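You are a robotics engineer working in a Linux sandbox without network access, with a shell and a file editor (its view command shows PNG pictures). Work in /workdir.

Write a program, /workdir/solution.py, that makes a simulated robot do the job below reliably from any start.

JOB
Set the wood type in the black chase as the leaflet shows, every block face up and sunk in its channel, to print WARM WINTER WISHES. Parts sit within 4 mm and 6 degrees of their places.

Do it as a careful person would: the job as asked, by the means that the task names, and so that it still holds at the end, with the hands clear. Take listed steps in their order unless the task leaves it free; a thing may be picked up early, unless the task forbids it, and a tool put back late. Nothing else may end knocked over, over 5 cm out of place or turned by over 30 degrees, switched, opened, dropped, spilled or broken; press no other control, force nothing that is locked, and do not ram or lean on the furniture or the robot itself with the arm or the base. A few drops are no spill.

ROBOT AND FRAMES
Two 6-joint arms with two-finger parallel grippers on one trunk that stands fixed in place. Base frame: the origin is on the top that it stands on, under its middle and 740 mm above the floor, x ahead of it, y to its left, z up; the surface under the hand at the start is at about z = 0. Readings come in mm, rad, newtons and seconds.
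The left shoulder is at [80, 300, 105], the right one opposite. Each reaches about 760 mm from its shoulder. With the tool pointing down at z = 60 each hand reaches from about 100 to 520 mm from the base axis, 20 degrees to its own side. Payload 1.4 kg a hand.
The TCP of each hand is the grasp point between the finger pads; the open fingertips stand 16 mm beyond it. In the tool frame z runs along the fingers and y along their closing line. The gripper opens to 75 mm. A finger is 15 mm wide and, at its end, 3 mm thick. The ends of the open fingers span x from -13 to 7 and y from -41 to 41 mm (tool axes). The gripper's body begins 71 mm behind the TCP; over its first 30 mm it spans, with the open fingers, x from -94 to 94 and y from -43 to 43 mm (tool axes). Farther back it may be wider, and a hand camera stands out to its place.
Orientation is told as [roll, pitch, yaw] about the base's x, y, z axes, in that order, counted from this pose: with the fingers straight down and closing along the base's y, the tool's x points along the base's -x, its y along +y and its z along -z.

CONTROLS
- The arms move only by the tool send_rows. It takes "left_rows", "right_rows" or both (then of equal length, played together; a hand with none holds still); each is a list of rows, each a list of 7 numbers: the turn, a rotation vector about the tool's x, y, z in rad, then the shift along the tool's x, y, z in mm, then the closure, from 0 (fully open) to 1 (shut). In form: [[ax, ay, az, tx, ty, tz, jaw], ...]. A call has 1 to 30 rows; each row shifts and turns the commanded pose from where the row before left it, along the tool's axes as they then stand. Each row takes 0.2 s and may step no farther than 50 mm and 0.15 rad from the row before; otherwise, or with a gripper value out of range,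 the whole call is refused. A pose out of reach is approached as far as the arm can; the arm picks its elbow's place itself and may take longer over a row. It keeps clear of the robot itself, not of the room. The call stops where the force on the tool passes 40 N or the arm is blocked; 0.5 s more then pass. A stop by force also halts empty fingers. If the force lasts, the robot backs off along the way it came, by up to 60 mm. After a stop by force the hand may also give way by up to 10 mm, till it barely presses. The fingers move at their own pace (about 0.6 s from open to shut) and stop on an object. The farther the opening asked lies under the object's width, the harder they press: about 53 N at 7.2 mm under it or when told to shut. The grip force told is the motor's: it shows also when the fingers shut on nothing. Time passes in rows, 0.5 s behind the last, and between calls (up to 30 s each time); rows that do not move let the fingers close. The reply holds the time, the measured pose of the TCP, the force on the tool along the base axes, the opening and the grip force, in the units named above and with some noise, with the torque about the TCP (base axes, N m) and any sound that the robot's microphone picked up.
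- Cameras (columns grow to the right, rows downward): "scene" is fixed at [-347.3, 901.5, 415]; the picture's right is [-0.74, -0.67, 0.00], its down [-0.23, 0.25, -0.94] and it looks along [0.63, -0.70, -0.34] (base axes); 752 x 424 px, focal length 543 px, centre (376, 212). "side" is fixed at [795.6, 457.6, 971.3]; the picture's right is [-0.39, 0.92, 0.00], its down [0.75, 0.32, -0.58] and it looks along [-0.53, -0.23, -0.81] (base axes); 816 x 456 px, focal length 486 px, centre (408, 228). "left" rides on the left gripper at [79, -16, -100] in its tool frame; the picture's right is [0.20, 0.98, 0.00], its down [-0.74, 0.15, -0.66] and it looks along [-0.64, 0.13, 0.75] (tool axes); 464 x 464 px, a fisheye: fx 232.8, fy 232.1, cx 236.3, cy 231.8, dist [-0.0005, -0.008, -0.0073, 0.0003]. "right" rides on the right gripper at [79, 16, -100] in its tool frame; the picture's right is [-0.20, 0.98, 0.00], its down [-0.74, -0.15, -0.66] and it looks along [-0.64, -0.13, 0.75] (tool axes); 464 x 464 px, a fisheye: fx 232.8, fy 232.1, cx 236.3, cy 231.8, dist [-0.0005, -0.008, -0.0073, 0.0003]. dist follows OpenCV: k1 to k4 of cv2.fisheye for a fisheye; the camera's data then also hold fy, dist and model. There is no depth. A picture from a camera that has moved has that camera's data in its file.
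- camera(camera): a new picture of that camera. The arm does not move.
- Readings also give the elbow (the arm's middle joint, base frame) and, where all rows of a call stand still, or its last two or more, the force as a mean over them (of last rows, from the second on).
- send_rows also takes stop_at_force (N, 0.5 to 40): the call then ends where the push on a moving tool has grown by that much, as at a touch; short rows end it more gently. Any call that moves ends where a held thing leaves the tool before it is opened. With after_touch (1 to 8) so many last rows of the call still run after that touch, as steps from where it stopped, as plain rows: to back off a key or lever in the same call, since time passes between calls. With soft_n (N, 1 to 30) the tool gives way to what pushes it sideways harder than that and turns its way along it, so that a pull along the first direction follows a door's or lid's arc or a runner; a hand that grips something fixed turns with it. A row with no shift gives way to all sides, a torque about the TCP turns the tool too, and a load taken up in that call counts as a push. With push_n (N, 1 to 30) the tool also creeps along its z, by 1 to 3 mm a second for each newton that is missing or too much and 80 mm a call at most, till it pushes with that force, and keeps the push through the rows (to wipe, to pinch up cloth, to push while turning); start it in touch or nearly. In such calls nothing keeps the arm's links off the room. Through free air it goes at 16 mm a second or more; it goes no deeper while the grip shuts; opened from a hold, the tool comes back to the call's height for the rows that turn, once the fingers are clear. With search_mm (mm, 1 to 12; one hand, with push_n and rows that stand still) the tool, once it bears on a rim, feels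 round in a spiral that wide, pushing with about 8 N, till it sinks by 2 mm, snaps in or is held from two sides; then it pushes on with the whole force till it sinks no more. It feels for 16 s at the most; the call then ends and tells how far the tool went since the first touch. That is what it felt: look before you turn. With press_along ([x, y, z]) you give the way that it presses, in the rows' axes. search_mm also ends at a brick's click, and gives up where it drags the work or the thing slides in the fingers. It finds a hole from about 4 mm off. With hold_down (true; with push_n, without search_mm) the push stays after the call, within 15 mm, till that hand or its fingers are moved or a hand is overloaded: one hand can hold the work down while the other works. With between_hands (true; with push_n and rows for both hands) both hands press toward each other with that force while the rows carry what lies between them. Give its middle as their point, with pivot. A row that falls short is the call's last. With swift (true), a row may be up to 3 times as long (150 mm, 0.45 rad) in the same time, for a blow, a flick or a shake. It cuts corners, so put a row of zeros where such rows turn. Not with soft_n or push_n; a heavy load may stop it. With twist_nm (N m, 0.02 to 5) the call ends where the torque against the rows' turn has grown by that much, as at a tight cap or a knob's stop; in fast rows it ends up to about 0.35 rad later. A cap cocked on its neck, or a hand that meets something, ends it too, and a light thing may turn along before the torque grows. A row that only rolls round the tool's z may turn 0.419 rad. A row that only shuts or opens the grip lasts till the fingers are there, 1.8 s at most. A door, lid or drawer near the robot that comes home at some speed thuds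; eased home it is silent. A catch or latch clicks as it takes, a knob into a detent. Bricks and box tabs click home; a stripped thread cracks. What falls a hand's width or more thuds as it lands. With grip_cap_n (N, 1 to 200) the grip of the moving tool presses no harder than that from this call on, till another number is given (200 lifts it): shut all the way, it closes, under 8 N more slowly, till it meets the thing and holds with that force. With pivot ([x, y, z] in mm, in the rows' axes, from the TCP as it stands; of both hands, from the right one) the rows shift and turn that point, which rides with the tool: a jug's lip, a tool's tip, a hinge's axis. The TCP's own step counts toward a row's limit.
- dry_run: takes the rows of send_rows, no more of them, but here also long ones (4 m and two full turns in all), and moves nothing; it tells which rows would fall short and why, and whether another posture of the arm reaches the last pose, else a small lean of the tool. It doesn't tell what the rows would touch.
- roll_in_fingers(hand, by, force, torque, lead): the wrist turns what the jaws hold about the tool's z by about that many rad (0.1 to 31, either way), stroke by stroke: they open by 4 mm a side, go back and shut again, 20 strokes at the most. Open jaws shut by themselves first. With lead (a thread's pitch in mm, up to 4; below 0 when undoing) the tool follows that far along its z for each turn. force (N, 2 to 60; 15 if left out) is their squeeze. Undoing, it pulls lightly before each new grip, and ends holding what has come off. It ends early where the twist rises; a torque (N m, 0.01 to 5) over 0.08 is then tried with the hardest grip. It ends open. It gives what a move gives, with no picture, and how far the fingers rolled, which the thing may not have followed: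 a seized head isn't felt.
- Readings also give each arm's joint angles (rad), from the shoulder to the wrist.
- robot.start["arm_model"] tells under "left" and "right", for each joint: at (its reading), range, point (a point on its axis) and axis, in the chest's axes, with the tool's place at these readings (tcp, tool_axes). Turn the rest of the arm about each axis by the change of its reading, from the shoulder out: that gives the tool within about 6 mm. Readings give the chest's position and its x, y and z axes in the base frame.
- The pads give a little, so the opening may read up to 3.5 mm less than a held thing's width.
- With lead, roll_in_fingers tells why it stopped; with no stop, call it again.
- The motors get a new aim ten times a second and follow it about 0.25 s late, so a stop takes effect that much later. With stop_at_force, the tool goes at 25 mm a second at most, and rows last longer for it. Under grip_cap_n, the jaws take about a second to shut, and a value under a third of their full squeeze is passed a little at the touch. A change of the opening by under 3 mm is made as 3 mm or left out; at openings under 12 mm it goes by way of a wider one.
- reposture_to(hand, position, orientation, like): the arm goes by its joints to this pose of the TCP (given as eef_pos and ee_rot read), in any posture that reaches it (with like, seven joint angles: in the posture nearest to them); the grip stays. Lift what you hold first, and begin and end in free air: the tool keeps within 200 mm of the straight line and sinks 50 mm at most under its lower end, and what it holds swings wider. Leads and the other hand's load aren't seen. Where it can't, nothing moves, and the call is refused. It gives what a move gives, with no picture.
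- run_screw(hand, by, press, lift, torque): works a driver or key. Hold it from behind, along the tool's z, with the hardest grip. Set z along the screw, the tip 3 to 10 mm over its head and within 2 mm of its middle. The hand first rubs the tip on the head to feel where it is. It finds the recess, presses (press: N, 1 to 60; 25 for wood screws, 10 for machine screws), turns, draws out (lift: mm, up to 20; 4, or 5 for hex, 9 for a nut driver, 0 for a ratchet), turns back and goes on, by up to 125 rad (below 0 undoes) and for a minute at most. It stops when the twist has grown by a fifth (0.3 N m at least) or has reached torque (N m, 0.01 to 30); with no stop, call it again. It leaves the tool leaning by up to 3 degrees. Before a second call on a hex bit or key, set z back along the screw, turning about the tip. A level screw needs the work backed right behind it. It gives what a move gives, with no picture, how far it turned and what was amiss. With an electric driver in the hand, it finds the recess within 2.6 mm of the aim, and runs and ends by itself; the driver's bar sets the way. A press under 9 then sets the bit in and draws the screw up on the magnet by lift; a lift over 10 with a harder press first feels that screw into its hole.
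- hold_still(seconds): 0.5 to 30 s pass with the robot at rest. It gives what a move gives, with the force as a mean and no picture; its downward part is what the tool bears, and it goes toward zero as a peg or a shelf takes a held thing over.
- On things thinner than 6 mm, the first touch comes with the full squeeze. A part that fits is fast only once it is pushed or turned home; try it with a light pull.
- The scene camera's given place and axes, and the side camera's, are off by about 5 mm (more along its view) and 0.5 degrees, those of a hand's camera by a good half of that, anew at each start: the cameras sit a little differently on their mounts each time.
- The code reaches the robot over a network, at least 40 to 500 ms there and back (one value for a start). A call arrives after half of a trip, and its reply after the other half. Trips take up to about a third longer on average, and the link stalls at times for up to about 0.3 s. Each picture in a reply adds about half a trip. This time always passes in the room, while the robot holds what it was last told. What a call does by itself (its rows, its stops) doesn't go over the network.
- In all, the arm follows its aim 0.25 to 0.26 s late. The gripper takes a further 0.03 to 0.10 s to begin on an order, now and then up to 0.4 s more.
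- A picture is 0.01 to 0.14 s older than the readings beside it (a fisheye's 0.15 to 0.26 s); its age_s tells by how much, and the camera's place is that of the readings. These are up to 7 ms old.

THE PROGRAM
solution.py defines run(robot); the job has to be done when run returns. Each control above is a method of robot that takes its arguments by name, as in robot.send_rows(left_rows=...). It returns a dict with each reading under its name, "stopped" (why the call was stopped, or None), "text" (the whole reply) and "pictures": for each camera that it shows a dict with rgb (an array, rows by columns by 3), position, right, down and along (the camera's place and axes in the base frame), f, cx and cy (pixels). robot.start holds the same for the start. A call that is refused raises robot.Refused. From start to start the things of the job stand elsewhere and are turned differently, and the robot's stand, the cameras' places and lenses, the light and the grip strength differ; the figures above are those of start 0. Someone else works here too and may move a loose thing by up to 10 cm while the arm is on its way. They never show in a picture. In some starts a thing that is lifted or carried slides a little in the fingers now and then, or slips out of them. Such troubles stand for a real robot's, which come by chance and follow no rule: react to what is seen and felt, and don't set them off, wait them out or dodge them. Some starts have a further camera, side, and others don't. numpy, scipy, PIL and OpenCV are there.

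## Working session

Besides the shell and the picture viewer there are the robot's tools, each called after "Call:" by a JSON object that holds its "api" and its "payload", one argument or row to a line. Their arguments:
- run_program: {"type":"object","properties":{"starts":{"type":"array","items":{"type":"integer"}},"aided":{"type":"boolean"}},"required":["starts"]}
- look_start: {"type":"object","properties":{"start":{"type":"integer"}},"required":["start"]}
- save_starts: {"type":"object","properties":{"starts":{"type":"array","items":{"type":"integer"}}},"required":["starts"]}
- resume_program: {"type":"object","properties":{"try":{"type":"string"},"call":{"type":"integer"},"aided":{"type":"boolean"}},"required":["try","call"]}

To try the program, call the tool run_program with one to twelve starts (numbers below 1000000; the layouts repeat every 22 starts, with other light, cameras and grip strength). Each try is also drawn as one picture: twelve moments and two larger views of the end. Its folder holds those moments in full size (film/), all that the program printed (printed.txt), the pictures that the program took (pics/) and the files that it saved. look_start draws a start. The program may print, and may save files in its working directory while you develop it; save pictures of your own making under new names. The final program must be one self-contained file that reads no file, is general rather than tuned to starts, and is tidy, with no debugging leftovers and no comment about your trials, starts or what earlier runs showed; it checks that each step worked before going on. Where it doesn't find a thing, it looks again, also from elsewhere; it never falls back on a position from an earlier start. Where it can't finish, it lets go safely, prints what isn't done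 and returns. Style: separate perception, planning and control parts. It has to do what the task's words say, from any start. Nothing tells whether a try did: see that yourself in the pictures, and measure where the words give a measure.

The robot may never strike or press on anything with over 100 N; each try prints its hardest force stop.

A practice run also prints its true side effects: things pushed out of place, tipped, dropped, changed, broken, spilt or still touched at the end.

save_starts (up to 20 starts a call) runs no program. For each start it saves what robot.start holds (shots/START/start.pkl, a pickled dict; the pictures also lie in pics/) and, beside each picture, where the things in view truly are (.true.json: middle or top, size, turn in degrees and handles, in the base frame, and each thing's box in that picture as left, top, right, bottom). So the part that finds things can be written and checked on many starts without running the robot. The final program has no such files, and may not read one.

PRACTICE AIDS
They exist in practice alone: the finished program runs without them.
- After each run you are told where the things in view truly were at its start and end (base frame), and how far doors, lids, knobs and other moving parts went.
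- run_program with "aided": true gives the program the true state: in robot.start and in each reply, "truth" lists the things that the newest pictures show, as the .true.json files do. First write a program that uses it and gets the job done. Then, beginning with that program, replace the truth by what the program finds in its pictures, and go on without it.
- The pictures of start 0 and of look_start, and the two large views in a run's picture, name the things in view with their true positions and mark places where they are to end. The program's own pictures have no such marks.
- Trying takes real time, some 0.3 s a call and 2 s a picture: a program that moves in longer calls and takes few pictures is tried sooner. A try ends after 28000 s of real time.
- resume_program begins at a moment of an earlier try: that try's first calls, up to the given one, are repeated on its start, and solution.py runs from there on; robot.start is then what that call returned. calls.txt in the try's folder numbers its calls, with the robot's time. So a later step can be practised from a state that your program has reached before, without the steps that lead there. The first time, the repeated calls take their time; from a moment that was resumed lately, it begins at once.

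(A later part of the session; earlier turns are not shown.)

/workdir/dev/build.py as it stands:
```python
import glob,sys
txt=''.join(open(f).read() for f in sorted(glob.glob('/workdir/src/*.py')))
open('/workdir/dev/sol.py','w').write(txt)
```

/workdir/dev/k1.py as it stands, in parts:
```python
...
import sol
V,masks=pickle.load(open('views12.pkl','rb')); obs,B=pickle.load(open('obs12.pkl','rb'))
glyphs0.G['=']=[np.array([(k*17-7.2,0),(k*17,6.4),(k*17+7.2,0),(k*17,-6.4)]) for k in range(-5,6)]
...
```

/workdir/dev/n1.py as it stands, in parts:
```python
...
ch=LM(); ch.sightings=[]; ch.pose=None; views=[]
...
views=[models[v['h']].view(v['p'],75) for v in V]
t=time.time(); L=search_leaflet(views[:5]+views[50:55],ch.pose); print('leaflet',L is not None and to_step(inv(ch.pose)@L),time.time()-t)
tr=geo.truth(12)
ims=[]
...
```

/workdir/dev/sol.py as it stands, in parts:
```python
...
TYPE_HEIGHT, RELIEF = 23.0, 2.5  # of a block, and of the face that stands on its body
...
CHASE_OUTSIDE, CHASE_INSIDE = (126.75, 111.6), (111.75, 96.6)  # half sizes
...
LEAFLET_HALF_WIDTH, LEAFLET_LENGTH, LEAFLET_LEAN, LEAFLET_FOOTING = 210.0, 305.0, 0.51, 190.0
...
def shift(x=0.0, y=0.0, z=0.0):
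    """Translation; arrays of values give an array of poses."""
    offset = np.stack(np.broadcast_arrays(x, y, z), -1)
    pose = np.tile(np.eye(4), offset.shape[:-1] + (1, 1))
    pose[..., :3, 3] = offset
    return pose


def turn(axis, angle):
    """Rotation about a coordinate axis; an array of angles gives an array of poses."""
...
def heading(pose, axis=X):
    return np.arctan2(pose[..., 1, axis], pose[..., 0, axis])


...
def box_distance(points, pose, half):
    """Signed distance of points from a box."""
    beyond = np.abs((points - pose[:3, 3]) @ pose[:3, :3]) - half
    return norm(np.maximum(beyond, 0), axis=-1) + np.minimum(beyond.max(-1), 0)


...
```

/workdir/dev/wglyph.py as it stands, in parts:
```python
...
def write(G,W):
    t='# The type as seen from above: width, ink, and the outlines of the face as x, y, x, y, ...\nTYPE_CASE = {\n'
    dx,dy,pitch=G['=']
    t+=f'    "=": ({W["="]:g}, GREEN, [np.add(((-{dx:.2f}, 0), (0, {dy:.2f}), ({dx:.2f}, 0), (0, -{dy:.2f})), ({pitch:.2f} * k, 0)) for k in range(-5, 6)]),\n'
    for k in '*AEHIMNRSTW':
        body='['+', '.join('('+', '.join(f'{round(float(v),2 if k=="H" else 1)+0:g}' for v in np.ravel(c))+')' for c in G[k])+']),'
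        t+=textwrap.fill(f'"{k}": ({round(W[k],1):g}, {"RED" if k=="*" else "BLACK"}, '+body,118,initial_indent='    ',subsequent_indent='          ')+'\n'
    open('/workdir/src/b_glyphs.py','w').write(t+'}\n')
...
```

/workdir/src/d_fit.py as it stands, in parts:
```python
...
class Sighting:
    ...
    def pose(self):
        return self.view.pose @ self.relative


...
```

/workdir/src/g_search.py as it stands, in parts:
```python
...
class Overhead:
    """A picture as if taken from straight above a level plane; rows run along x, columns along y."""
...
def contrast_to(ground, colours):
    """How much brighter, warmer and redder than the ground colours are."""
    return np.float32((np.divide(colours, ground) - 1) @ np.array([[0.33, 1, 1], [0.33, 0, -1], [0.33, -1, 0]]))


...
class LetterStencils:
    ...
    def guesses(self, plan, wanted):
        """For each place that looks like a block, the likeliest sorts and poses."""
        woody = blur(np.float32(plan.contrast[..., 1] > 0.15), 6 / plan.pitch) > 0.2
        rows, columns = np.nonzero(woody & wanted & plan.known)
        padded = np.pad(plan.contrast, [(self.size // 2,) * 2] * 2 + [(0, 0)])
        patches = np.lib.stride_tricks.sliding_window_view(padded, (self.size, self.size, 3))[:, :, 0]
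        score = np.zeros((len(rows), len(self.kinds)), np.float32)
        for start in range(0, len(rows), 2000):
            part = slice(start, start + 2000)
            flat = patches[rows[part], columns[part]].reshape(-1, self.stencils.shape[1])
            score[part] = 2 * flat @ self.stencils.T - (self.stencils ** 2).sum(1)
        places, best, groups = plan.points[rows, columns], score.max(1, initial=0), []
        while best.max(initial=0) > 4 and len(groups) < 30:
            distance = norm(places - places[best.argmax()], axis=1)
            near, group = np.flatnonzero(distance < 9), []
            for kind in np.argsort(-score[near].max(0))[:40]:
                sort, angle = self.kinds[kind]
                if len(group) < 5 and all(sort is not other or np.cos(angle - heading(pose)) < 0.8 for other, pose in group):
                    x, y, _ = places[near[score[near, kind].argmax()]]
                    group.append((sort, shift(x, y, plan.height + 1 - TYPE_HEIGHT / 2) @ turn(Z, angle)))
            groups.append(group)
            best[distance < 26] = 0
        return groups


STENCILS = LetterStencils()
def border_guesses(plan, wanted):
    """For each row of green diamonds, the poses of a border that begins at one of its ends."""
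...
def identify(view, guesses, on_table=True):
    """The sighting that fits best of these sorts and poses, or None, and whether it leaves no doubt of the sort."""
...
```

View /workdir/view/a.png

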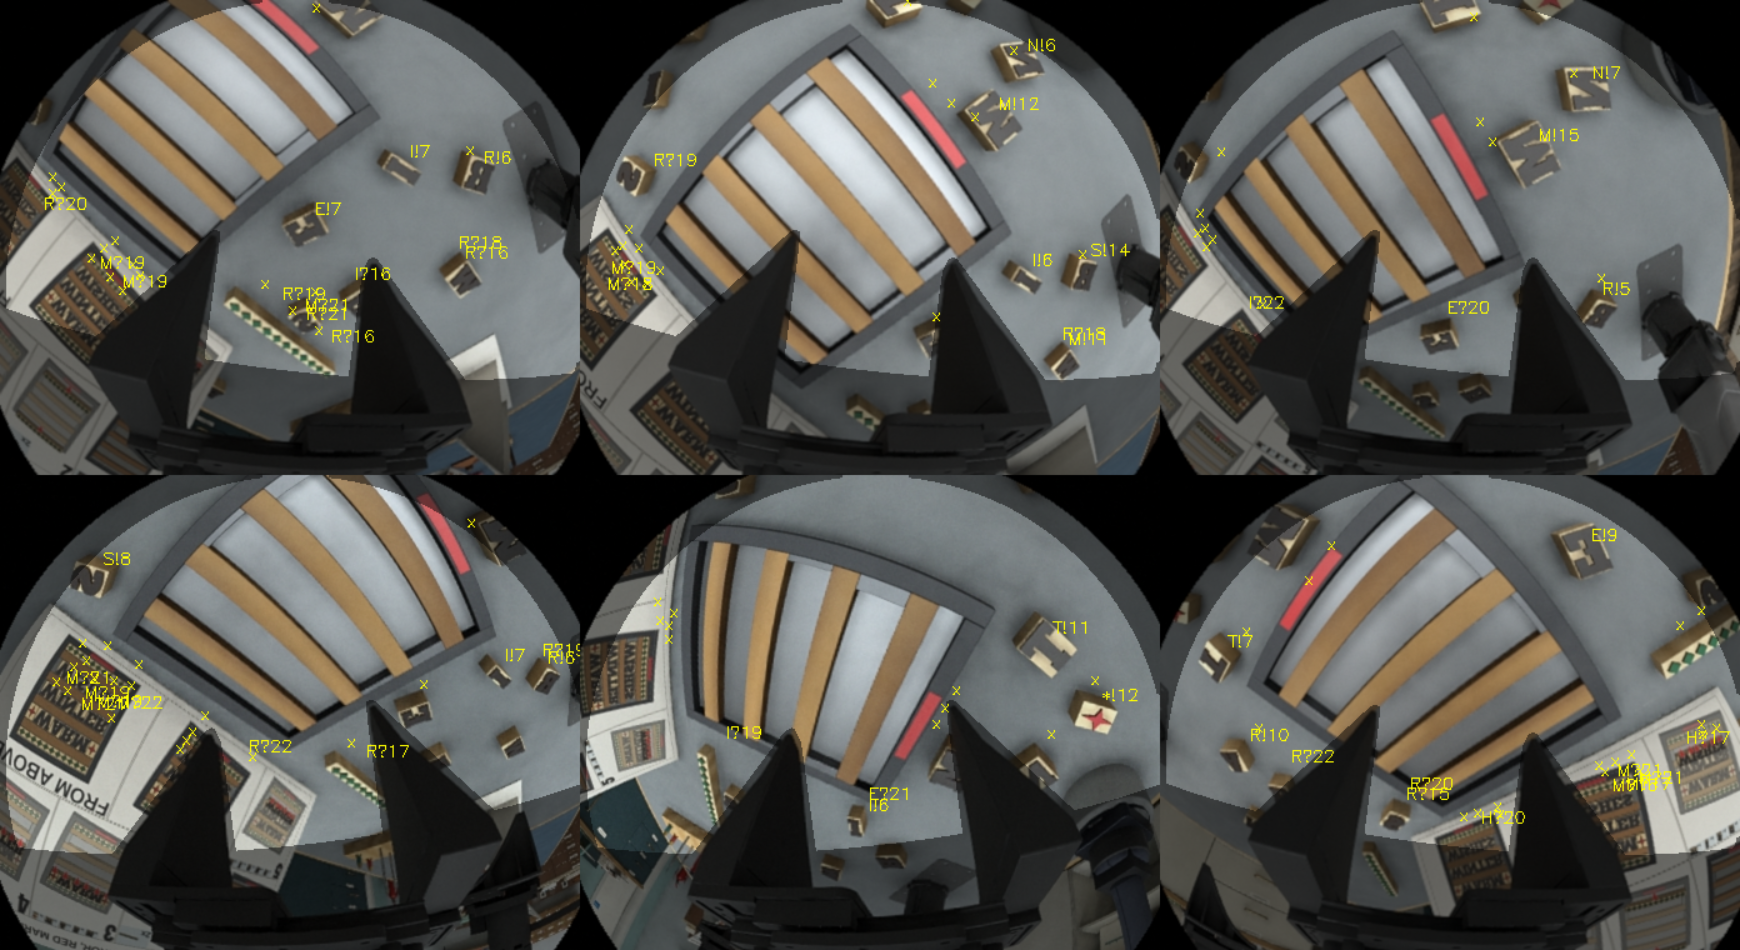

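```bash
cd /workdir/src
python3 - <<'E'
s=open('g_search.py').read()
s=s.replace('''    """How much brighter, warmer and redder than the ground colours are."""
    return np.float32((np.divide(colours, ground) - 1) @ np.array([[0.33, 1, 1], [0.33, 0, -1], [0.33, -1, 0]]))''','''    """How much brighter, yellower and redder than the ground colours are."""
    return np.float32((np.divide(colours, ground) - 1) @ np.array([[0.33, 0, 1], [0.33, 1.5, -1], [0.33, -1.5, 0]]))''')
s=s.replace('''        padded = np.pad(plan.contrast, [(self.size // 2,) * 2] * 2 + [(0, 0)])''','''        flank = np.clip((plan.contrast[..., 1:2] - 0.5 * plan.contrast[..., :1] - 0.3) / 0.2, 0, 1)
        padded = np.pad(plan.contrast * (1 - flank), [(self.size // 2,) * 2] * 2 + [(0, 0)])''')
open('g_search.py','w').write(s)
s=open('f_calib.py').read()
s=s.replace("< 0.52)","< 0.495)")
open('f_calib.py','w').write(s)
E
cd ../dev; python3 build.py; cat > n2.py <<'E'
exec(open('n1.py').read().split("tr=geo.truth")[0].replace("print(","(lambda *a:0)("))
obs,B=pickle.load(open('obs12.pkl','rb'))
sheet=(L@turn(Y,LEAFLET_LEAN)@shift(z=150),np.array([5,215,155]))
Rz=shift(331.78,26.18)@turn(Z,heading(ch.pose))@shift(-335,-20)
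rows=[]
for w in views[::2]:
    plan=Overhead(w,TYPE_HEIGHT-1,2,1.15*(w.pose[2,3]-22),[sheet]); want=box_distance(plan.points,ch.pose,np.r_[CHASE_OUTSIDE,50])>8
    for g in STENCILS.guesses(plan,want)+border_guesses(plan,want):
        s,sure=identify(w,g)
        if s:
            P=inv(Rz)@s.pose; d=[np.hypot(P[0,3]-b[1],P[1,3]-b[2]) for b in B]; b=B[np.argmin(d)]; v=w.pose[:3,3]-s.pose[:3,3]
            rows.append((s.sort.name,b[0],sure,round(min(d)),round(s.misfit,3),round(np.degrees(np.arccos(v[2]/norm(v)))),round(norm(v)),round(s.share,2),[x[0].name for x in g]))
ok=[r for r in rows if r[0]==r[1] and r[3]<8]
print(len(rows),len(ok),sum(r[2] for r in ok),np.percentile([r[4] for r in ok],[10,50,90,99]))
for r in rows:
    if r not in ok: print(r[0],r[1],*r[2:8],''.join(r[8]),end=' | ')
E
time python3 n2.py
```

```text
145 98 89 [0.07 0.08 0.14 0.2 ]
I S False 16 0.192 46 247 0.99 IEIIE | I M False 12 0.199 27 141 1.0 IEEII | E N False 3 0.178 30 207 0.99 IEIEE | S S True 11 0.061 47 303 1.0 SIIRR | I A False 9 0.174 31 231 0.8 EIIEN | E E True 9 0.078 33 233 1.0 ERHRI | I M True 11 0.107 39 247 1.0 ISIIE | I M True 13 0.129 44 245 1.0 IEREN | I T False 10 0.214 38 301 0.87 IIIEH | E E True 9 0.071 44 301 0.95 EIHRR | S S True 14 0.082 24 200 1.0 SEERI | I M True 13 0.149 35 192 1.0 IEIEE | S S True 10 0.089 25 154 1.0 SERII | I S False 11 0.218 40 231 1.0 RHIRE | E E True 9 0.1 43 249 0.77 EIERI | I M True 11 0.117 43 243 0.99 IIEIE | E E True 9 0.087 43 297 1.0 ERIHM | I A False 4 0.207 40 281 1.0 RMNIM | S S True 11 0.075 42 266 1.0 SREER | E E True 9 0.087 23 218 0.9 EIESI | S S True 13 0.068 47 230 1.0 IISEE | I T False 9 0.203 38 198 0.84 EIEII | I H True 7 0.105 43 245 1.0 IERRE | I M True 14 0.121 30 206 1.0 IEHER | = = False 69 0.127 49 208 0.66 == | I W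 False 16 0.214 46 185 0.88 IIEEI | I E True 6 0.098 45 187 1.0 IEEEE | E E True 8 0.084 34 165 1.0 EHRRI | I W False 8 0.19 46 195 1.0 IEHER | I E False 4 0.095 42 186 0.69 IEIII | I H True 22 0.082 47 205 1.0 IEIIE | E E True 9 0.142 11 134 1.0 EIEIE | I S False 15 0.204 42 175 0.99 REMIE | I A False 5 0.184 46 218 1.0 IEEII | I M True 14 0.13 35 169 1.0 IEIEI | E N False 6 0.202 32 165 0.86 EIIEI | S S True 8 0.069 40 182 1.0 SSREE | I H True 8 0.071 28 156 0.81 IHIEE | I W False 10 0.214 43 184 0.83 IEIHE | S S True 8 0.078 41 186 1.0 SSRMH | H H True 13 0.079 24 154 1.0 HRRIE | I R False 9 0.16 40 182 0.95 IEEHR | I R False 7 0.151 31 162 1.0 IHRIH | I M True 15 0.117 46 197 1.0 IEIEI | E E True 10 0.134 12 142 1.0 EIIER | E E True 9 0.114 29 150 1.0 EHRRM | S S True 14 0.124 14 131 1.0 SIEEI | 
real	0m44.424s
user	0m50.009s
sys	0m1.327s
```

```bash
cd /workdir; ls; ls src dev runs; wc src/*; cat src/a_head.py src/b_facts.py src/b_glyphs_tail.py src/c_geometry.py
```

```text
dev
pics
runs
shots
solution.py
src
start0
view
dev:
blockfit.py
build.py
chase_xy.pkl
chasefit.py
explib.py
f1.py
f2.py
finger.pkl
fit12.pkl
g1.py
g2.py
g3.py
geo.py
glyph0.pkl
glyphs0.py
h1.py
h2.py
h3.py
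h4.py
h5.py
h6.py
h7.py
i1.py
j1.py
k1.py
k2.py
k3.py
kin.py
m1.py
n1.py
n2.py
obs12.pkl
obs12b.pkl
plot.py
sol.py
views12.pkl
wglyph.py

runs:
002_start1
003_start3
004_start3
005_start12
006_start12
007_start12
008_start17
008_start4

src:
a_head.py
b_facts.py
b_glyphs.py
b_glyphs_tail.py
c_geometry.py
d_fit.py
e_edges.py
f_calib.py
g_search.py
   13    74   476 src/a_head.py
   22   160  1142 src/b_facts.py
   36   532  3263 src/b_glyphs.py
   18   157   953 src/b_glyphs_tail.py
  130   700  5525 src/c_geometry.py
  191  1183  9531 src/d_fit.py
  112   860  6403 src/e_edges.py
   99   519  5035 src/f_calib.py
  187  1354 10673 src/g_search.py
  808  5539 43001 total
"""Set WARM WINTER WISHES in wood type, with two soft-jointed arms and their hand cameras.

The parts, in order: the job's facts, geometry, perception, planning, control, the job itself.
Lengths are in mm, angles in rad; poses are 4 x 4 matrices in the base frame unless told otherwise.
"""
from collections import Counter
from dataclasses import dataclass, field

import cv2
import numpy as np
from numpy.linalg import inv, norm
from scipy.spatial.transform import Rotation

# ======================================================================================
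# The job's facts
# ======================================================================================

TYPE_HEIGHT, RELIEF = 23.0, 2.5  # of a block, and of the face that stands on its body
LINE_DEPTH, BORDER_DEPTH, CHANNEL_PLAY = 34.0, 17.0, 1.5

# The chase's frame: origin in the middle of its top, the red mark toward -x.
CHASE_TOP, CHANNEL_DEPTH = 15.7, 12.0
CHASE_OUTSIDE, CHASE_INSIDE = (126.75, 111.6), (111.75, 96.6)  # half sizes
RAILS = ((17.75, 37.75), (73.25, 93.25))  # x from and to, on either side of the middle
RED_MARK = (-124.4, -114.0, 35.5)  # x from and to, half its length

# The leaflet's steps. Each fills channels: x, half length, and the type from -y to +y, so that it reads in mirror.
STEPS = (((102.5, 96.6, "="), (-102.5, 96.6, "=")),
         ((55.5, 96.6, "*WARM*"),),
         ((0.0, 91.1, "WINTER"),),
         ((-55.5, 84.8, "WISHES"),))

TABLE_GREY, SHADED_WOOD, PALE_WOOD = (0.45, 0.47, 0.49), (0.36, 0.28, 0.16), (0.85, 0.78, 0.62)
BLACK, RED, GREEN = (0.27, 0.26, 0.26), (0.75, 0.3, 0.33), (0.2, 0.45, 0.32)

EITHER_WAY_UP = "=*I"
NEARLY_EITHER_WAY_UP = "HNS"

# A leaflet's frame: origin in the middle of its foot, facing -x.
LEAFLET_HALF_WIDTH, LEAFLET_LENGTH, LEAFLET_LEAN, LEAFLET_FOOTING = 210.0, 305.0, 0.51, 190.0

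# The bench in the chase's frame: the stretch that belongs to this job, and what stands at the next workplace.
WORKPLACE = ((-345.0, 345.0), (-570.0, 520.0))
NEXT_LEAFLET = (52.0, 698.0)
NEXT_THINGS = (((110, 275), (458, 570), 32), ((120, 265), (472, 556), 115), ((90, 220), (620, 830), 50))  # x, y, height

# The hand, in the tool's frame. A finger's points: x, distance out from its pad, z.
FINGER_BACK = ((8.0, 1.9, 12), (7.9, 4.9, -4), (8.1, 6.6, -14), (8.1, 19.1, -44))
FINGER_HEEL = ((-6.45, -0.7, 9), (-14.7, -0.7, 0), (-41.6, 1.1, -30))
FINGER_REST = ((7.5, 0, 16), (7.5, 1.5, 16), (-1, 0, 16), (-1, 1.5, 16), (8, 0, -20), (8, 25, -54), (8, 25, -66),
               (8, 0, -66), (-70, 1, -62), (-70, 25, -62))
FULL_OPENING = 75.0


# ======================================================================================
# Geometry
# ======================================================================================

X, Y, Z = 0, 1, 2


def shift(x=0.0, y=0.0, z=0.0):
    """Translation; arrays of values give an array of poses."""
    offset = np.stack(np.broadcast_arrays(x, y, z), -1)
    pose = np.tile(np.eye(4), offset.shape[:-1] + (1, 1))
    pose[..., :3, 3] = offset
    return pose


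def turn(axis, angle):
    """Rotation about a coordinate axis; an array of angles gives an array of poses."""
    pose = np.tile(np.eye(4), np.shape(angle) + (1, 1))
    i, j = (axis + 1) % 3, (axis + 2) % 3
    pose[..., i, i] = pose[..., j, j] = np.cos(angle)
    pose[..., j, i] = np.sin(angle)
    pose[..., i, j] = -np.sin(angle)
    return pose


def to_pose(step):
    """The pose of a step, which is a shift followed by a rotation vector."""
    pose = shift(*step[:3])
    pose[:3, :3] = Rotation.from_rotvec(step[3:]).as_matrix()
    return pose


def to_step(pose):
    return np.r_[pose[:3, 3], Rotation.from_matrix(pose[:3, :3]).as_rotvec()]


def carry(pose, points):
    """Points of a frame, told in the frame that its pose is given in."""
    return np.asarray(points) @ np.swapaxes(pose[..., :3, :3], -1, -2) + pose[..., None, :3, 3]


def adjoint(pose):
    """Matrix that tells a small step of a frame as a step of the frame it is given in."""
    rotation = pose[:3, :3]
    return np.block([[rotation, np.cross(pose[:3, 3], rotation.T).T], [np.zeros((3, 3)), rotation]])


def heading(pose, axis=X):
    return np.arctan2(pose[..., 1, axis], pose[..., 0, axis])


def levelled(pose, height):
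    """The upright pose at this height with the same place and heading."""
    return shift(pose[0, 3], pose[1, 3], height) @ turn(Z, heading(pose))


def blend(first, second, part):
    return first @ to_pose(part * to_step(inv(first) @ second))


def box_distance(points, pose, half):
    """Signed distance of points from a box."""
    beyond = np.abs((points - pose[:3, 3]) @ pose[:3, :3]) - half
    return norm(np.maximum(beyond, 0), axis=-1) + np.minimum(beyond.max(-1), 0)


def box_crossing(origins, directions, low, high):
    """Ray parameters at which rays enter and leave boxes that lie along the axes."""
    directions = np.where(np.abs(directions) < 1e-9, 1e-9, directions)
    a, b = (low - origins) / directions, (high - origins) / directions
    return np.minimum(a, b).max(-1), np.maximum(a, b).min(-1)


def spaced(corners, spacing, closed=False):
    """Points along a polyline, its corners among them, no farther apart than the spacing."""
    corners = np.asarray(corners, float)
    ends = np.roll(corners, -1, 0) if closed else corners[1:]
    pieces = [np.linspace(a, b, int(norm(b - a) / spacing) + 1, endpoint=False) for a, b in zip(corners, ends)]
    return np.vstack(pieces if closed else pieces + [corners[-1:]])


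class Chain:
    """Kinematics of one arm. Joints: azimuth, shoulder, elbow, wrist pitch, wrist swing, roll."""

    UPPER, FORE, BEND, WRIST = 264.0, 252.2, 0.2402, 74.1
    SHOULDER_OUT = 20.0
    TOOL = shift(44.0, 0.0, 166.1)
    LOW = np.array([-2.58, -1.536, 0.035, -1.536, -1.536, -2.059])
    HIGH = np.array([2.58, 2.059, 3.054, 1.536, 1.536, 2.059])
    AXES = ((Z, 1), (Y, 1), (Y, 1), (Y, 1), (X, -1), (Z, 1))

    def __init__(self, side):
        self.side = side
        self.root = np.array([60.0, 300.0 * side, 105.0])
        self.links = [shift(*self.root), shift(self.SHOULDER_OUT), shift(z=self.UPPER),
                      shift(-self.FORE * np.sin(self.BEND), 0, self.FORE * np.cos(self.BEND)),
                      shift(z=self.WRIST), np.eye(4)]

    def frames(self, joints):
        """The frame behind each joint, then the tool's."""
        frames = [np.eye(4)]
        for link, (axis, sign), angle in zip(self.links, self.AXES, np.moveaxis(joints, -1, 0)):
            frames.append(frames[-1] @ link @ turn(axis, sign * angle))
        return frames[1:] + [frames[-1] @ self.TOOL]

    def tool(self, joints):
        return self.frames(joints)[-1]

    def twists(self, joints):
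        """Per joint (columns), the step of the base frame that a turn of it gives the tool."""
        axes = [(frame[:3, 3], sign * frame[:3, axis]) for frame, (axis, sign) in zip(self.frames(joints), self.AXES)]
        return np.array([np.r_[np.cross(point, axis), axis] for point, axis in axes]).T

    def joints(self, tool):
        """Joint angles for poses of the tool; NaN where the arm is too short."""
        wrist = (tool @ inv(self.TOOL))[..., :3, 3] - self.root
        azimuth = np.arctan2(wrist[..., 1], wrist[..., 0])
        local = turn(Z, -azimuth) @ tool
        swing = np.arcsin(np.clip(local[..., 1, 2], -1, 1))
        pitch = np.arctan2(local[..., 0, 2], local[..., 2, 2]) % (2 * np.pi)
        roll = heading(turn(X, swing) @ turn(Y, -pitch) @ local)
        out = np.hypot(wrist[..., 0], wrist[..., 1]) - self.SHOULDER_OUT - self.WRIST * np.sin(pitch)
        up = wrist[..., 2] - self.WRIST * np.cos(pitch)
        cosine = (out ** 2 + up ** 2 - self.UPPER ** 2 - self.FORE ** 2) / (2 * self.UPPER * self.FORE)
        elbow = np.where(np.abs(cosine) <= 1, np.arccos(np.clip(cosine, -1, 1)), np.nan)
        shoulder = np.arctan2(out, up) - np.arctan2(self.FORE * np.sin(elbow), self.UPPER + self.FORE * np.cos(elbow))
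        elbow = elbow + self.BEND
        return np.stack([azimuth, shoulder, elbow, pitch - shoulder - elbow, swing, roll], -1)
```

```bash
cd /workdir; cat src/b_glyphs.py src/d_fit.py src/e_edges.py
```

```text
# The type as seen from above: width, ink, and the outlines of the face as x, y, x, y, ...
TYPE_CASE = {
    "=": (190, GREEN, [np.add(((-7.20, 0), (0, 6.40), (7.20, 0), (0, -6.40)), (17.00 * k, 0)) for k in range(-5, 6)]),
    "*": (22, RED, [(0, 15.5, 2.3, 3.7, 10, 0, 2.3, -3.7, 0, -15.5, -2.3, -3.7, -10, 0, -2.3, 3.7)]),
    "A": (30, BLACK, [(-6.3, 15.5, 6.3, 15.5, 12.4, -9.5, 13.9, -9.5, 13.9, -15.5, 1.4, -15.5, 1.4, -9.5, 3.4, -9.5,
          2.8, -6, -2.2, -6, -2.6, -9.5, -0.6, -9.5, -0.6, -15.5, -13.9, -15.5, -13.9, -9.5, -12.6, -9.5), (0.5, 7,
          2.1, -1.5, -1.2, -1.5)]),
    "E": (26, BLACK, [(-12.2, 15.5, 12.2, 15.5, 12.2, 9.5, 10.2, 9.5, 10.2, -9.5, 12.2, -9.5, 12.2, -15.5, -12.2,
          -15.5, -12.2, -2.6, -4.4, -2.6, -4, -8.5, 0.2, -8.5, 0.2, -2.4, -3, -2, -3, 2.8, 0.2, 3.2, 0.2, 8.5, -4,
          8.5, -4.4, 3.6, -12.2, 3.6)]),
    "H": (31, BLACK, [(2.5, 2.7, 2.5, 9.5, 0.7, 9.5, 0.7, 15.5, 14.6, 15.5, 14.6, 9.5, 12.6, 9.5, 12.6, -9.5, 14.6,
          -9.5, 14.6, -15.5, 0.7, -15.5, 0.7, -9.5, 2.5, -9.5, 2.5, -3.2, -2.5, -3.2, -2.5, -9.5, -0.7, -9.5, -0.7,
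          -15.5, -14.6, -15.5, -14.6, -9.5, -12.6, -9.5, -12.6, 9.5, -14.6, 9.5, -14.6, 15.5, -0.7, 15.5, -0.7, 9.5,
          -2.5, 9.5, -2.5, 2.7)]),
    "I": (16, BLACK, [(7.1, 15.5, 7.1, 9.5, 5.2, 9.5, 5.2, -9.5, 7.1, -9.5, 7.1, -15.5, -7.1, -15.5, -7.1, -9.5, -5.2,
          -9.5, -5.2, 9.5, -7.1, 9.5, -7.1, 15.5)]),
    "M": (41, BLACK, [(-19.8, 15.5, -4.6, 15.5, -0.3, 4.5, 3.8, 15.5, 19.8, 15.5, 19.8, 9.5, 18, 9.5, 18, -9.5, 19.8,
          -9.5, 19.8, -15.5, 8.2, -15.5, 8.2, -9.5, 9.8, -9.5, 9.5, 4, 3.2, -15.5, -1.7, -15.5, -7.8, 4, -8, -9.5,
          -6.4, -9.5, -6.4, -15.5, -19.8, -15.5, -19.8, -9.5, -18, -9.5, -18, 9.5, -19.8, 9.5)]),
    "N": (34, BLACK, [(-16.2, 15.5, -4.6, 15.5, -4.6, 9.5, -6.2, 9.5, -6.2, 0.5, 3.4, 15.5, 16.2, 15.5, 16.2, 9.5,
          14.3, 9.5, 14.3, -9.5, 16.2, -9.5, 16.2, -15.5, 4.6, -15.5, 4.6, -9.5, 6.2, -9.5, 6.2, 1.5, -4.4, -15.5,
          -14.4, -15.5, -14.4, 9.5, -16.2, 9.5)]),
    "R": (29, BLACK, [(13.8, 15.5, 13.8, 9.5, 12, 9.5, 12, -9.5, 13.8, -9.5, 13.8, -15.5, -0.2, -15.5, -0.2, -9.5,
          1.6, -9.5, 1.6, -3, -0.8, -3, -2, -4.8, -2, -15.5, -13.8, -15.5, -13.8, -9.5, -12, -9.5, -11.3, -3.5, -8.8,
          -1, -11.2, 2, -12, 6, -11.4, 10, -9.4, 13.2, -6, 15, -3, 15.5), (1.6, 8.6, 1.6, 2.6, -1, 2.8, -2, 4.5, -2,
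          7, -1, 8.4)]),
    "S": (25, BLACK, [(-10.5, 13.5, -5.4, 15.1, 1, 15.5, 6.2, 14.4, 9.3, 12.3, 11.5, 8, 11.6, 3.3, 10, 0.4, 8, -1.6,
          0.6, -5.6, -0.4, -7, 1.6, -7.5, 3.3, -5.6, 9.9, -6.1, 9.9, -13.1, 4.4, -15.1, -1, -15.4, -6.7, -14.1, -10.2,
          -10.6, -11.1, -6.6, -11, -3.4, -10, -0.5, -7.4, 2.2, -0.6, 5.8, 0.3, 7.4, -1.4, 7.9, -3.3, 5.7, -10.5,
          6.4)]),
    "T": (29, BLACK, [(13.5, 15.5, 13.5, 5.8, 7.4, 5.8, 7.1, 9, 5.1, 9, 5.1, -9.5, 7.3, -9.5, 7.3, -15.5, -7.3, -15.5,
          -7.3, -9.5, -5.1, -9.5, -5.1, 9, -7.1, 9, -7.4, 5.8, -13.5, 5.8, -13.5, 15.5)]),
    "W": (44, BLACK, [(5, 15.5, 8, -1, 9.6, 9.5, 8.6, 9.5, 8.6, 15.5, 21.3, 15.5, 21.3, 9.5, 19.6, 9.5, 14.1, -15.5,
          3.7, -15.5, 0, 1.5, -3.7, -15.5, -14.1, -15.5, -19.6, 9.5, -21.3, 9.5, -21.3, 15.5, -8.6, 15.5, -8.6, 9.5,
          -9.6, 9.5, -8, -1, -5, 15.5)]),
}

# ======================================================================================
# Perception
# ======================================================================================

class Lens:
    """The fisheye of a hand camera."""

    def __init__(self, picture):
        self.focal = np.array([picture["f"], picture["fy"]])
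        self.centre = np.array([picture["cx"], picture["cy"]])
        self.distortion = np.r_[np.asarray(picture["dist"])[::-1], 1.0]
        self.size = np.array(picture["rgb"].shape[1::-1])
        offsets = (np.stack(np.meshgrid(*map(np.arange, self.size)), -1) - self.centre) / self.focal
        angle = radius = norm(offsets, axis=-1, keepdims=True) + 1e-9
        for _ in range(5):
            angle = radius / np.polyval(self.distortion, angle ** 2)
        self.rays = np.concatenate([offsets * np.sin(angle) / radius, np.cos(angle)], -1)

    def project(self, points):
        radius = np.hypot(points[..., :1], points[..., 1:2]) + 1e-9
        angle = np.minimum(np.arctan2(radius, points[..., 2:]), 1.6)
        return points[..., :2] * (angle * np.polyval(self.distortion, angle ** 2) / radius) * self.focal + self.centre


@dataclass(eq=False)
class View:
    """A picture of a hand camera."""
    side: str
    lens: Lens
    image: np.ndarray
    clear: np.ndarray  # 1 where the picture shows the room, 0 where it shows the hand
    joints: np.ndarray  # as read
    pose: np.ndarray  # of the camera, as well as it is known

    def pixels(self, points):
        return self.lens.project((points - self.pose[:3, 3]) @ self.pose[:3, :3])

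    def shows(self, points):
        return sample(self.clear, self.pixels(points)) > 0.99


def sample(image, pixels, interpolation=cv2.INTER_LINEAR):
    """The image's values at these pixels; 0 outside it."""
    flat = np.float32(pixels).reshape(-1, 2)
    padded = np.pad(flat, ((0, 256 - len(flat) % 256), (0, 0))).reshape(-1, 256, 2)
    values = cv2.remap(image, padded, None, interpolation).reshape((-1,) + image.shape[2:])
    return values[:len(flat)].reshape(pixels.shape[:-1] + image.shape[2:])


def blur(image, sigma):
    return cv2.GaussianBlur(image, (0, 0), sigma) if sigma else image


# ---- Blocks: draw the block as the camera would see it, compare, and adjust its pose ----

BACKDROP, END, FLANK, UNDERSIDE, SHOULDER, WALL, FACE = range(7)
FINE = 4  # drawing is done this much finer than the picture
SOFTNESS = 0.7  # of the pictures, in pixels
SHADOW_WIDTH = 10.0  # of the soft edges of shadows, in mm
CAREFUL, HASTY = (2.5, 2.5, 1.5, 1.5, 0.7, 0.7, 0, 0), (2.0, 1.5, 1.0, 0.7, 0)  # added blur, round by round


class Sort:
    """One kind of block. Its frame: origin in the middle, x along the line, y to the letter's head, z face up."""

    def __init__(self, name):
        self.name = name
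        self.width, ink, outlines = TYPE_CASE[name]
        self.is_border = name == "="
        self.depth = BORDER_DEPTH if self.is_border else LINE_DEPTH
        self.half = np.array([self.width, self.depth, TYPE_HEIGHT]) / 2
        self.outlines = [np.reshape(outline, (-1, 2)) for outline in outlines]
        self.glyph = [spaced(np.insert(outline, 2, self.half[Z], 1), 9, closed=True) for outline in self.outlines]
        foot = self.half * [(1, 1, -1), (-1, 1, -1), (-1, -1, -1), (1, -1, -1)]
        top = foot + (0, 0, TYPE_HEIGHT - RELIEF)
        self.corners = np.vstack([foot, foot * (1, 1, -1)])
        faces = [(UNDERSIDE, (0, 0, -1), foot), (SHOULDER, (0, 0, 1), top)]
        for i, normal in enumerate([(0, 1, 0), (-1, 0, 0), (0, -1, 0), (1, 0, 0)]):
            faces.append((END if i % 2 else FLANK, normal, [top[i], top[i - 3], foot[i - 3], foot[i]]))
        self.faces = [(part, np.array(normal), spaced(corners, 9, closed=True)) for part, normal, corners in faces]
        self.colours = np.array([TABLE_GREY, SHADED_WOOD, SHADED_WOOD, PALE_WOOD, PALE_WOOD, np.multiply(ink, 0.5), ink])

    def draw(self, lens, pose, corner, size):
        """How much of each pixel of a window each part of the block covers; the pose is in the camera's frame."""
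        def trace(points):
            return np.int32(np.round(((lens.project(carry(pose, points)) - corner + 0.5) * FINE - 0.5) * 8))

        eye = inv(pose)[:3, 3]
        parts = np.zeros(size[::-1] * FINE, np.uint8)
        for part, normal, outline in self.faces:
            if normal @ (eye - outline[0]) > 0:
                cv2.fillPoly(parts, [trace(outline)], part, shift=3)
        if eye[Z] > self.half[Z]:
            ends = [(trace(outline - (0, 0, RELIEF)), trace(outline)) for outline in self.glyph]
            for level in (0, 0.25, 0.5, 0.75, 1):
                layer = [np.int32(low + (high - low) * level) for low, high in ends]
                cv2.fillPoly(parts, layer, FACE if level == 1 else WALL, shift=3)
        cover = [cv2.resize(cv2.compare(parts, part, cv2.CMP_EQ), tuple(size), interpolation=cv2.INTER_AREA)
                 for part in range(len(self.colours))]
        return np.dstack(cover) / np.float32(255)


SORTS = {name: Sort(name) for name in TYPE_CASE}


@dataclass
class Sighting:
    """A thing's pose in the frame of a camera."""
    view: View
    relative: np.ndarray
    covariance: np.ndarray  # of a step in the thing's frame
    misfit: float
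    sort: Sort = None
    share: float = 1.0  # how much of the thing the picture shows

    @property
    def pose(self):
        return self.view.pose @ self.relative


def compare_block(view, sort, relative, softening, on_table):
    """The block as drawn, in the colours and shade that fit best, and its difference from the picture."""
    outline = view.lens.project(carry(relative, np.vstack([face[2] for face in sort.faces])))
    margin = 4 + 2 * softening
    corner = np.clip(outline.min(0) - margin, 0, view.lens.size).astype(int)
    size = np.clip(outline.max(0) + margin + 1, 0, view.lens.size).astype(int) - corner
    if size.min() < 8:
        return None
    window = np.s_[corner[1]:corner[1] + size[1], corner[0]:corner[0] + size[0]]
    cover = blur(sort.draw(view.lens, relative, corner, size), np.hypot(SOFTNESS, softening))
    wanted = cover[..., BACKDROP] < (0.98 if on_table else 0.1)
    if not on_table:
        wanted &= cover[..., SHOULDER:].sum(-1) > 0.1
    used = wanted & (blur(view.clear[window], softening) > 0.9)
    if used.sum() < 60:
        return None
    image = blur(view.image[window], softening)
    weight, shade = np.float32(used), np.ones(used.shape + (1,), np.float32)
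    reach = SHADOW_WIDTH * view.lens.focal[0] / norm(relative[:3, 3])
    for _ in range(2):
        basis = (cover * shade)[used]
        weighted = basis.T * weight[used]
        colours = np.linalg.solve(weighted @ basis + 2 * np.eye(len(sort.colours)),
                                  weighted @ image[used] + 2 * sort.colours)
        flat = cover @ np.float32(colours)
        shade = ((blur(weight * (flat * image).sum(-1), reach) + 1e-3)
                 / (blur(weight * (flat * flat).sum(-1), reach) + 1e-3))[..., None]
        contrast = norm(colours[SHOULDER]) * 0.7
        difference = (flat * shade - image) / contrast
        weight = np.float32(used / (1 + (difference ** 2).sum(-1) / 0.15 ** 2))
    oddness = norm(chroma(colours) - chroma(sort.colours), axis=1)[[SHOULDER, FACE]].max()
    dullness = max(0.0, 0.45 - norm(colours[SHOULDER] - colours[FACE]) / norm(colours[SHOULDER]) + 0.1)
    misfit = np.sqrt((difference[used] ** 2).sum(-1).mean()) + dullness + max(0.0, oddness - 0.12)
    return (flat * shade / contrast, difference, weight, view.lens.rays[window], misfit, used.sum() / wanted.sum())


def chroma(colours):
    return colours / np.maximum(colours.sum(-1, keepdims=True), 1e-3)


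def fit_block(view, sort, guess, leeway, on_table=True, rounds=CAREFUL):
    """Sighting of a block near a guessed pose, from which it may differ by the leeway (a step in its own frame)."""
    start = relative = inv(view.pose) @ guess
    prior = np.diag(1 / np.square(leeway))
    for softening in rounds:
        compared = compare_block(view, sort, relative, softening, on_table)
        if compared is None:
            return None
        drawn, difference, weight, rays, misfit, share = compared
        used = weight > 0
        eye, rays = inv(relative)[:3, 3], rays[used] @ relative[:3, :3]
        high = sort.half - (0, 0, RELIEF / 2)
        points = np.clip(eye + rays * box_crossing(eye, rays, -sort.half, high)[0][:, None], -sort.half, high)
        flow = pixel_flow(view.lens, relative, points)
        down, right = (slope[used][..., None] for slope in np.gradient(drawn, axis=(0, 1)))
        jacobian = -(right * flow[:, None, 0] + down * flow[:, None, 1]).reshape(-1, 6)
        weighted = jacobian.T * np.repeat(weight[used], 3) / 0.15 ** 2 / (3 + 8 * softening ** 2)
        information = weighted @ jacobian
        pull = weighted @ difference[used].ravel() + prior @ to_step(inv(start) @ relative)
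        relative = relative @ to_pose(-np.linalg.solve(information + prior, pull))
    return Sighting(view, relative, inv(information + prior / 100), misfit, sort, share)


def pixel_flow(lens, relative, points):
    """How the pixels of a thing's points move with a step of the thing: an array of points x 2 x 6."""
    seen = carry(relative, points)
    pixels = lens.project(seen)
    flow = np.stack([(lens.project(seen + 0.01 * axis) - pixels) / 0.01 for axis in relative[:3, :3].T], -1)
    return np.concatenate([flow, np.cross(points[:, None], flow)], -1)


# ---- The chase and the fingers: slide their known edges onto the picture's ----

DARKER, LESS_WARM, LESS_RED = (-1 / 3, -1 / 3, -1 / 3), (-1, 0, 1), (-1, 1, 0)
BRIGHTER, UNSEEN = (1 / 3, 1 / 3, 1 / 3), (0, 0, 0)


class Edges:
    """Points on straight edges, with the change of colour that is met on stepping outward over each."""

    def __init__(self, segments, spacing):
        """A segment: start, end, outward direction, change where the wall under it shows, change where it does not."""
        rows = []
        for start, end, *rest in segments:
            start, end = np.array(start, float), np.array(end, float)
            count = max(2, round(norm(end - start) / spacing))
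            rows += [(start + (end - start) * (i + 0.5) / count, (end - start) / norm(end - start), *rest)
                     for i in range(count)]
        self.points, self.along, self.outward, self.onto_wall, self.onto_ground = (
            np.array(column, float) for column in zip(*rows))

    def find(self, view, relative, reach, blockers):
        """Which points are found, at which pixels, the outward directions there, and how many were looked for."""
        eye = inv(relative)[:3, 3]
        pixels, ahead, outside = (view.lens.project(carry(relative, self.points + step))
                                  for step in (0, self.along, self.outward))
        along = (ahead - pixels) / norm(ahead - pixels, axis=1, keepdims=True)
        across = along[:, ::-1] * (-1, 1)
        across *= np.sign(((outside - pixels) * across).sum(1, keepdims=True))
        wall_shows = ((eye - self.points) * self.outward).sum(1, keepdims=True) > 0.15 * abs(eye[Z])
        change = np.where(wall_shows, self.onto_wall, self.onto_ground)
        steps = np.arange(-reach - 1, reach + 1.1, 0.5)
        strip = (pixels[:, None, None] + across[:, None, None] * steps[:, None, None]
                 + along[:, None, None] * np.array([-1, 0, 1])[:, None])
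        sought = change.any(1) & (sample(view.clear, strip).min((1, 2)) > 0.99)
        for pose, half in blockers:
            ends = carry(inv(pose), np.vstack([self.points, eye]))
            enter, leave = box_crossing(ends[:-1], ends[-1] - ends[:-1], -half, half)
            sought &= (enter > leave) | (leave < 0)
        profile = np.einsum("psc,pc->ps", sample(view.image, strip, cv2.INTER_CUBIC).mean(2), change)
        slope = cv2.GaussianBlur(profile[:, 2:] - profile[:, :-2], (5, 1), 1)
        peak = slope.argmax(1)
        inner = np.clip(peak, 1, slope.shape[1] - 2)
        before, top, after = (slope[np.arange(len(peak)), inner + k] for k in (-1, 0, 1))
        offset = steps[inner + 1] + 0.25 * (before - after) / np.minimum(before - 2 * top + after, -1e-9)
        found = sought & (peak == inner) & (top > 0.015)
        return found, (pixels + across * offset[:, None])[found], across[found], sought.sum()

    def fit(self, view, guess, leeway, reaches, blockers=()):
        """Sighting near a guessed pose in the camera's frame. Blockers are boxes in the thing's frame."""
        relative, prior = guess, np.diag(1 / np.square(leeway))
        for reach in reaches:
            found, pixels, across, sought = self.find(view, relative, reach, blockers)
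            if found.sum() < 20:
                return None
            for _ in range(4):
                error = ((view.lens.project(carry(relative, self.points[found])) - pixels) * across).sum(1)
                jacobian = np.einsum("pk,pkj->pj", across, pixel_flow(view.lens, relative, self.points[found]))
                weighted = jacobian.T / ((reach / 6) ** 2 + error ** 2)
                information = weighted @ jacobian
                pull = weighted @ error + prior @ to_step(inv(guess) @ relative)
                relative = relative @ to_pose(-np.linalg.solve(information + prior, pull))
        return Sighting(view, relative, inv(information + prior / 100), 1 - (np.abs(error) < 0.8).sum() / sought,
                        share=sought / len(self.points))


def chase_edges():
    segments = []
    (length, breadth), end = CHASE_OUTSIDE, CHASE_INSIDE[Y]
    near, far, half = RED_MARK
    for sign in (1, -1):
        for low, high in RAILS:
            segments += [((x, 10 - end, 0), (x, end - 10, 0), (out, 0, 0), DARKER, LESS_WARM)
                         for x, out in ((sign * low, -sign), (sign * high, sign))]
            segments += [((x, y, 0), (x + sign * 7, y, 0), (0, np.sign(y), 0), LESS_WARM, LESS_WARM)
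                         for x in (sign * (low + 3), sign * (high - 10)) for y in (end, -end)]
        segments += [((near + 2, sign * half, 0), (far - 2, sign * half, 0), (0, sign, 0), LESS_RED, LESS_RED),
                     ((10 - length, sign * breadth, 0), (length - 10, sign * breadth, 0), (0, sign, 0), UNSEEN, BRIGHTER)]
    segments += [((x, 5 - half, 0), (x, half - 5, 0), (out, 0, 0), LESS_RED, LESS_RED) for x, out in ((near, -1), (far, 1))]
    return Edges(segments, 6)


def finger_points(points, opening):
    """A finger's points in the tool's frame, for either finger."""
    return [np.add(points, (0, opening / 2, 0)) * (1, sign, 1) for sign in (1, -1)]


def finger_edges():
    segments = []
    for line, outward in ((FINGER_BACK, 1), (FINGER_HEEL, -1)):
        for points, sign in zip(finger_points(line, FULL_OPENING), (1, -1)):
            segments += [(a, b, (0, sign * outward, 0), BRIGHTER, BRIGHTER) for a, b in zip(points, points[1:])]
    return Edges(segments, 2.5)


CHASE_EDGES, FINGER_EDGES = chase_edges(), finger_edges()


def sight_chase(view, guess, blocks=(), reaches=(9, 6, 4, 3)):
    """Sighting of the chase near a guessed pose, or None."""
    blockers = [(inv(guess) @ block.pose, block.sort.half + 1.5) for block in blocks]
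    found = CHASE_EDGES.fit(view, inv(view.pose) @ guess, (15, 15, 15, 0.07, 0.07, 0.07), reaches, blockers)
    return found if found and found.misfit < 0.25 and found.share > 0.15 else None


def sight_fingers(views, mount):
    """Sighting of the open fingers, which alone stay put through the pictures of a hand."""
    image = np.float32(np.percentile([view.image for view in views], 70, axis=0))
    still = View(views[0].side, views[0].lens, image, np.ones_like(views[0].clear), None, mount)
    found = FINGER_EDGES.fit(still, inv(mount), (3, 3, 4, 0.005, 0.005, 0.005), (9, 6, 4, 3, 2))
    return found if found and found.misfit < 0.3 else None
```

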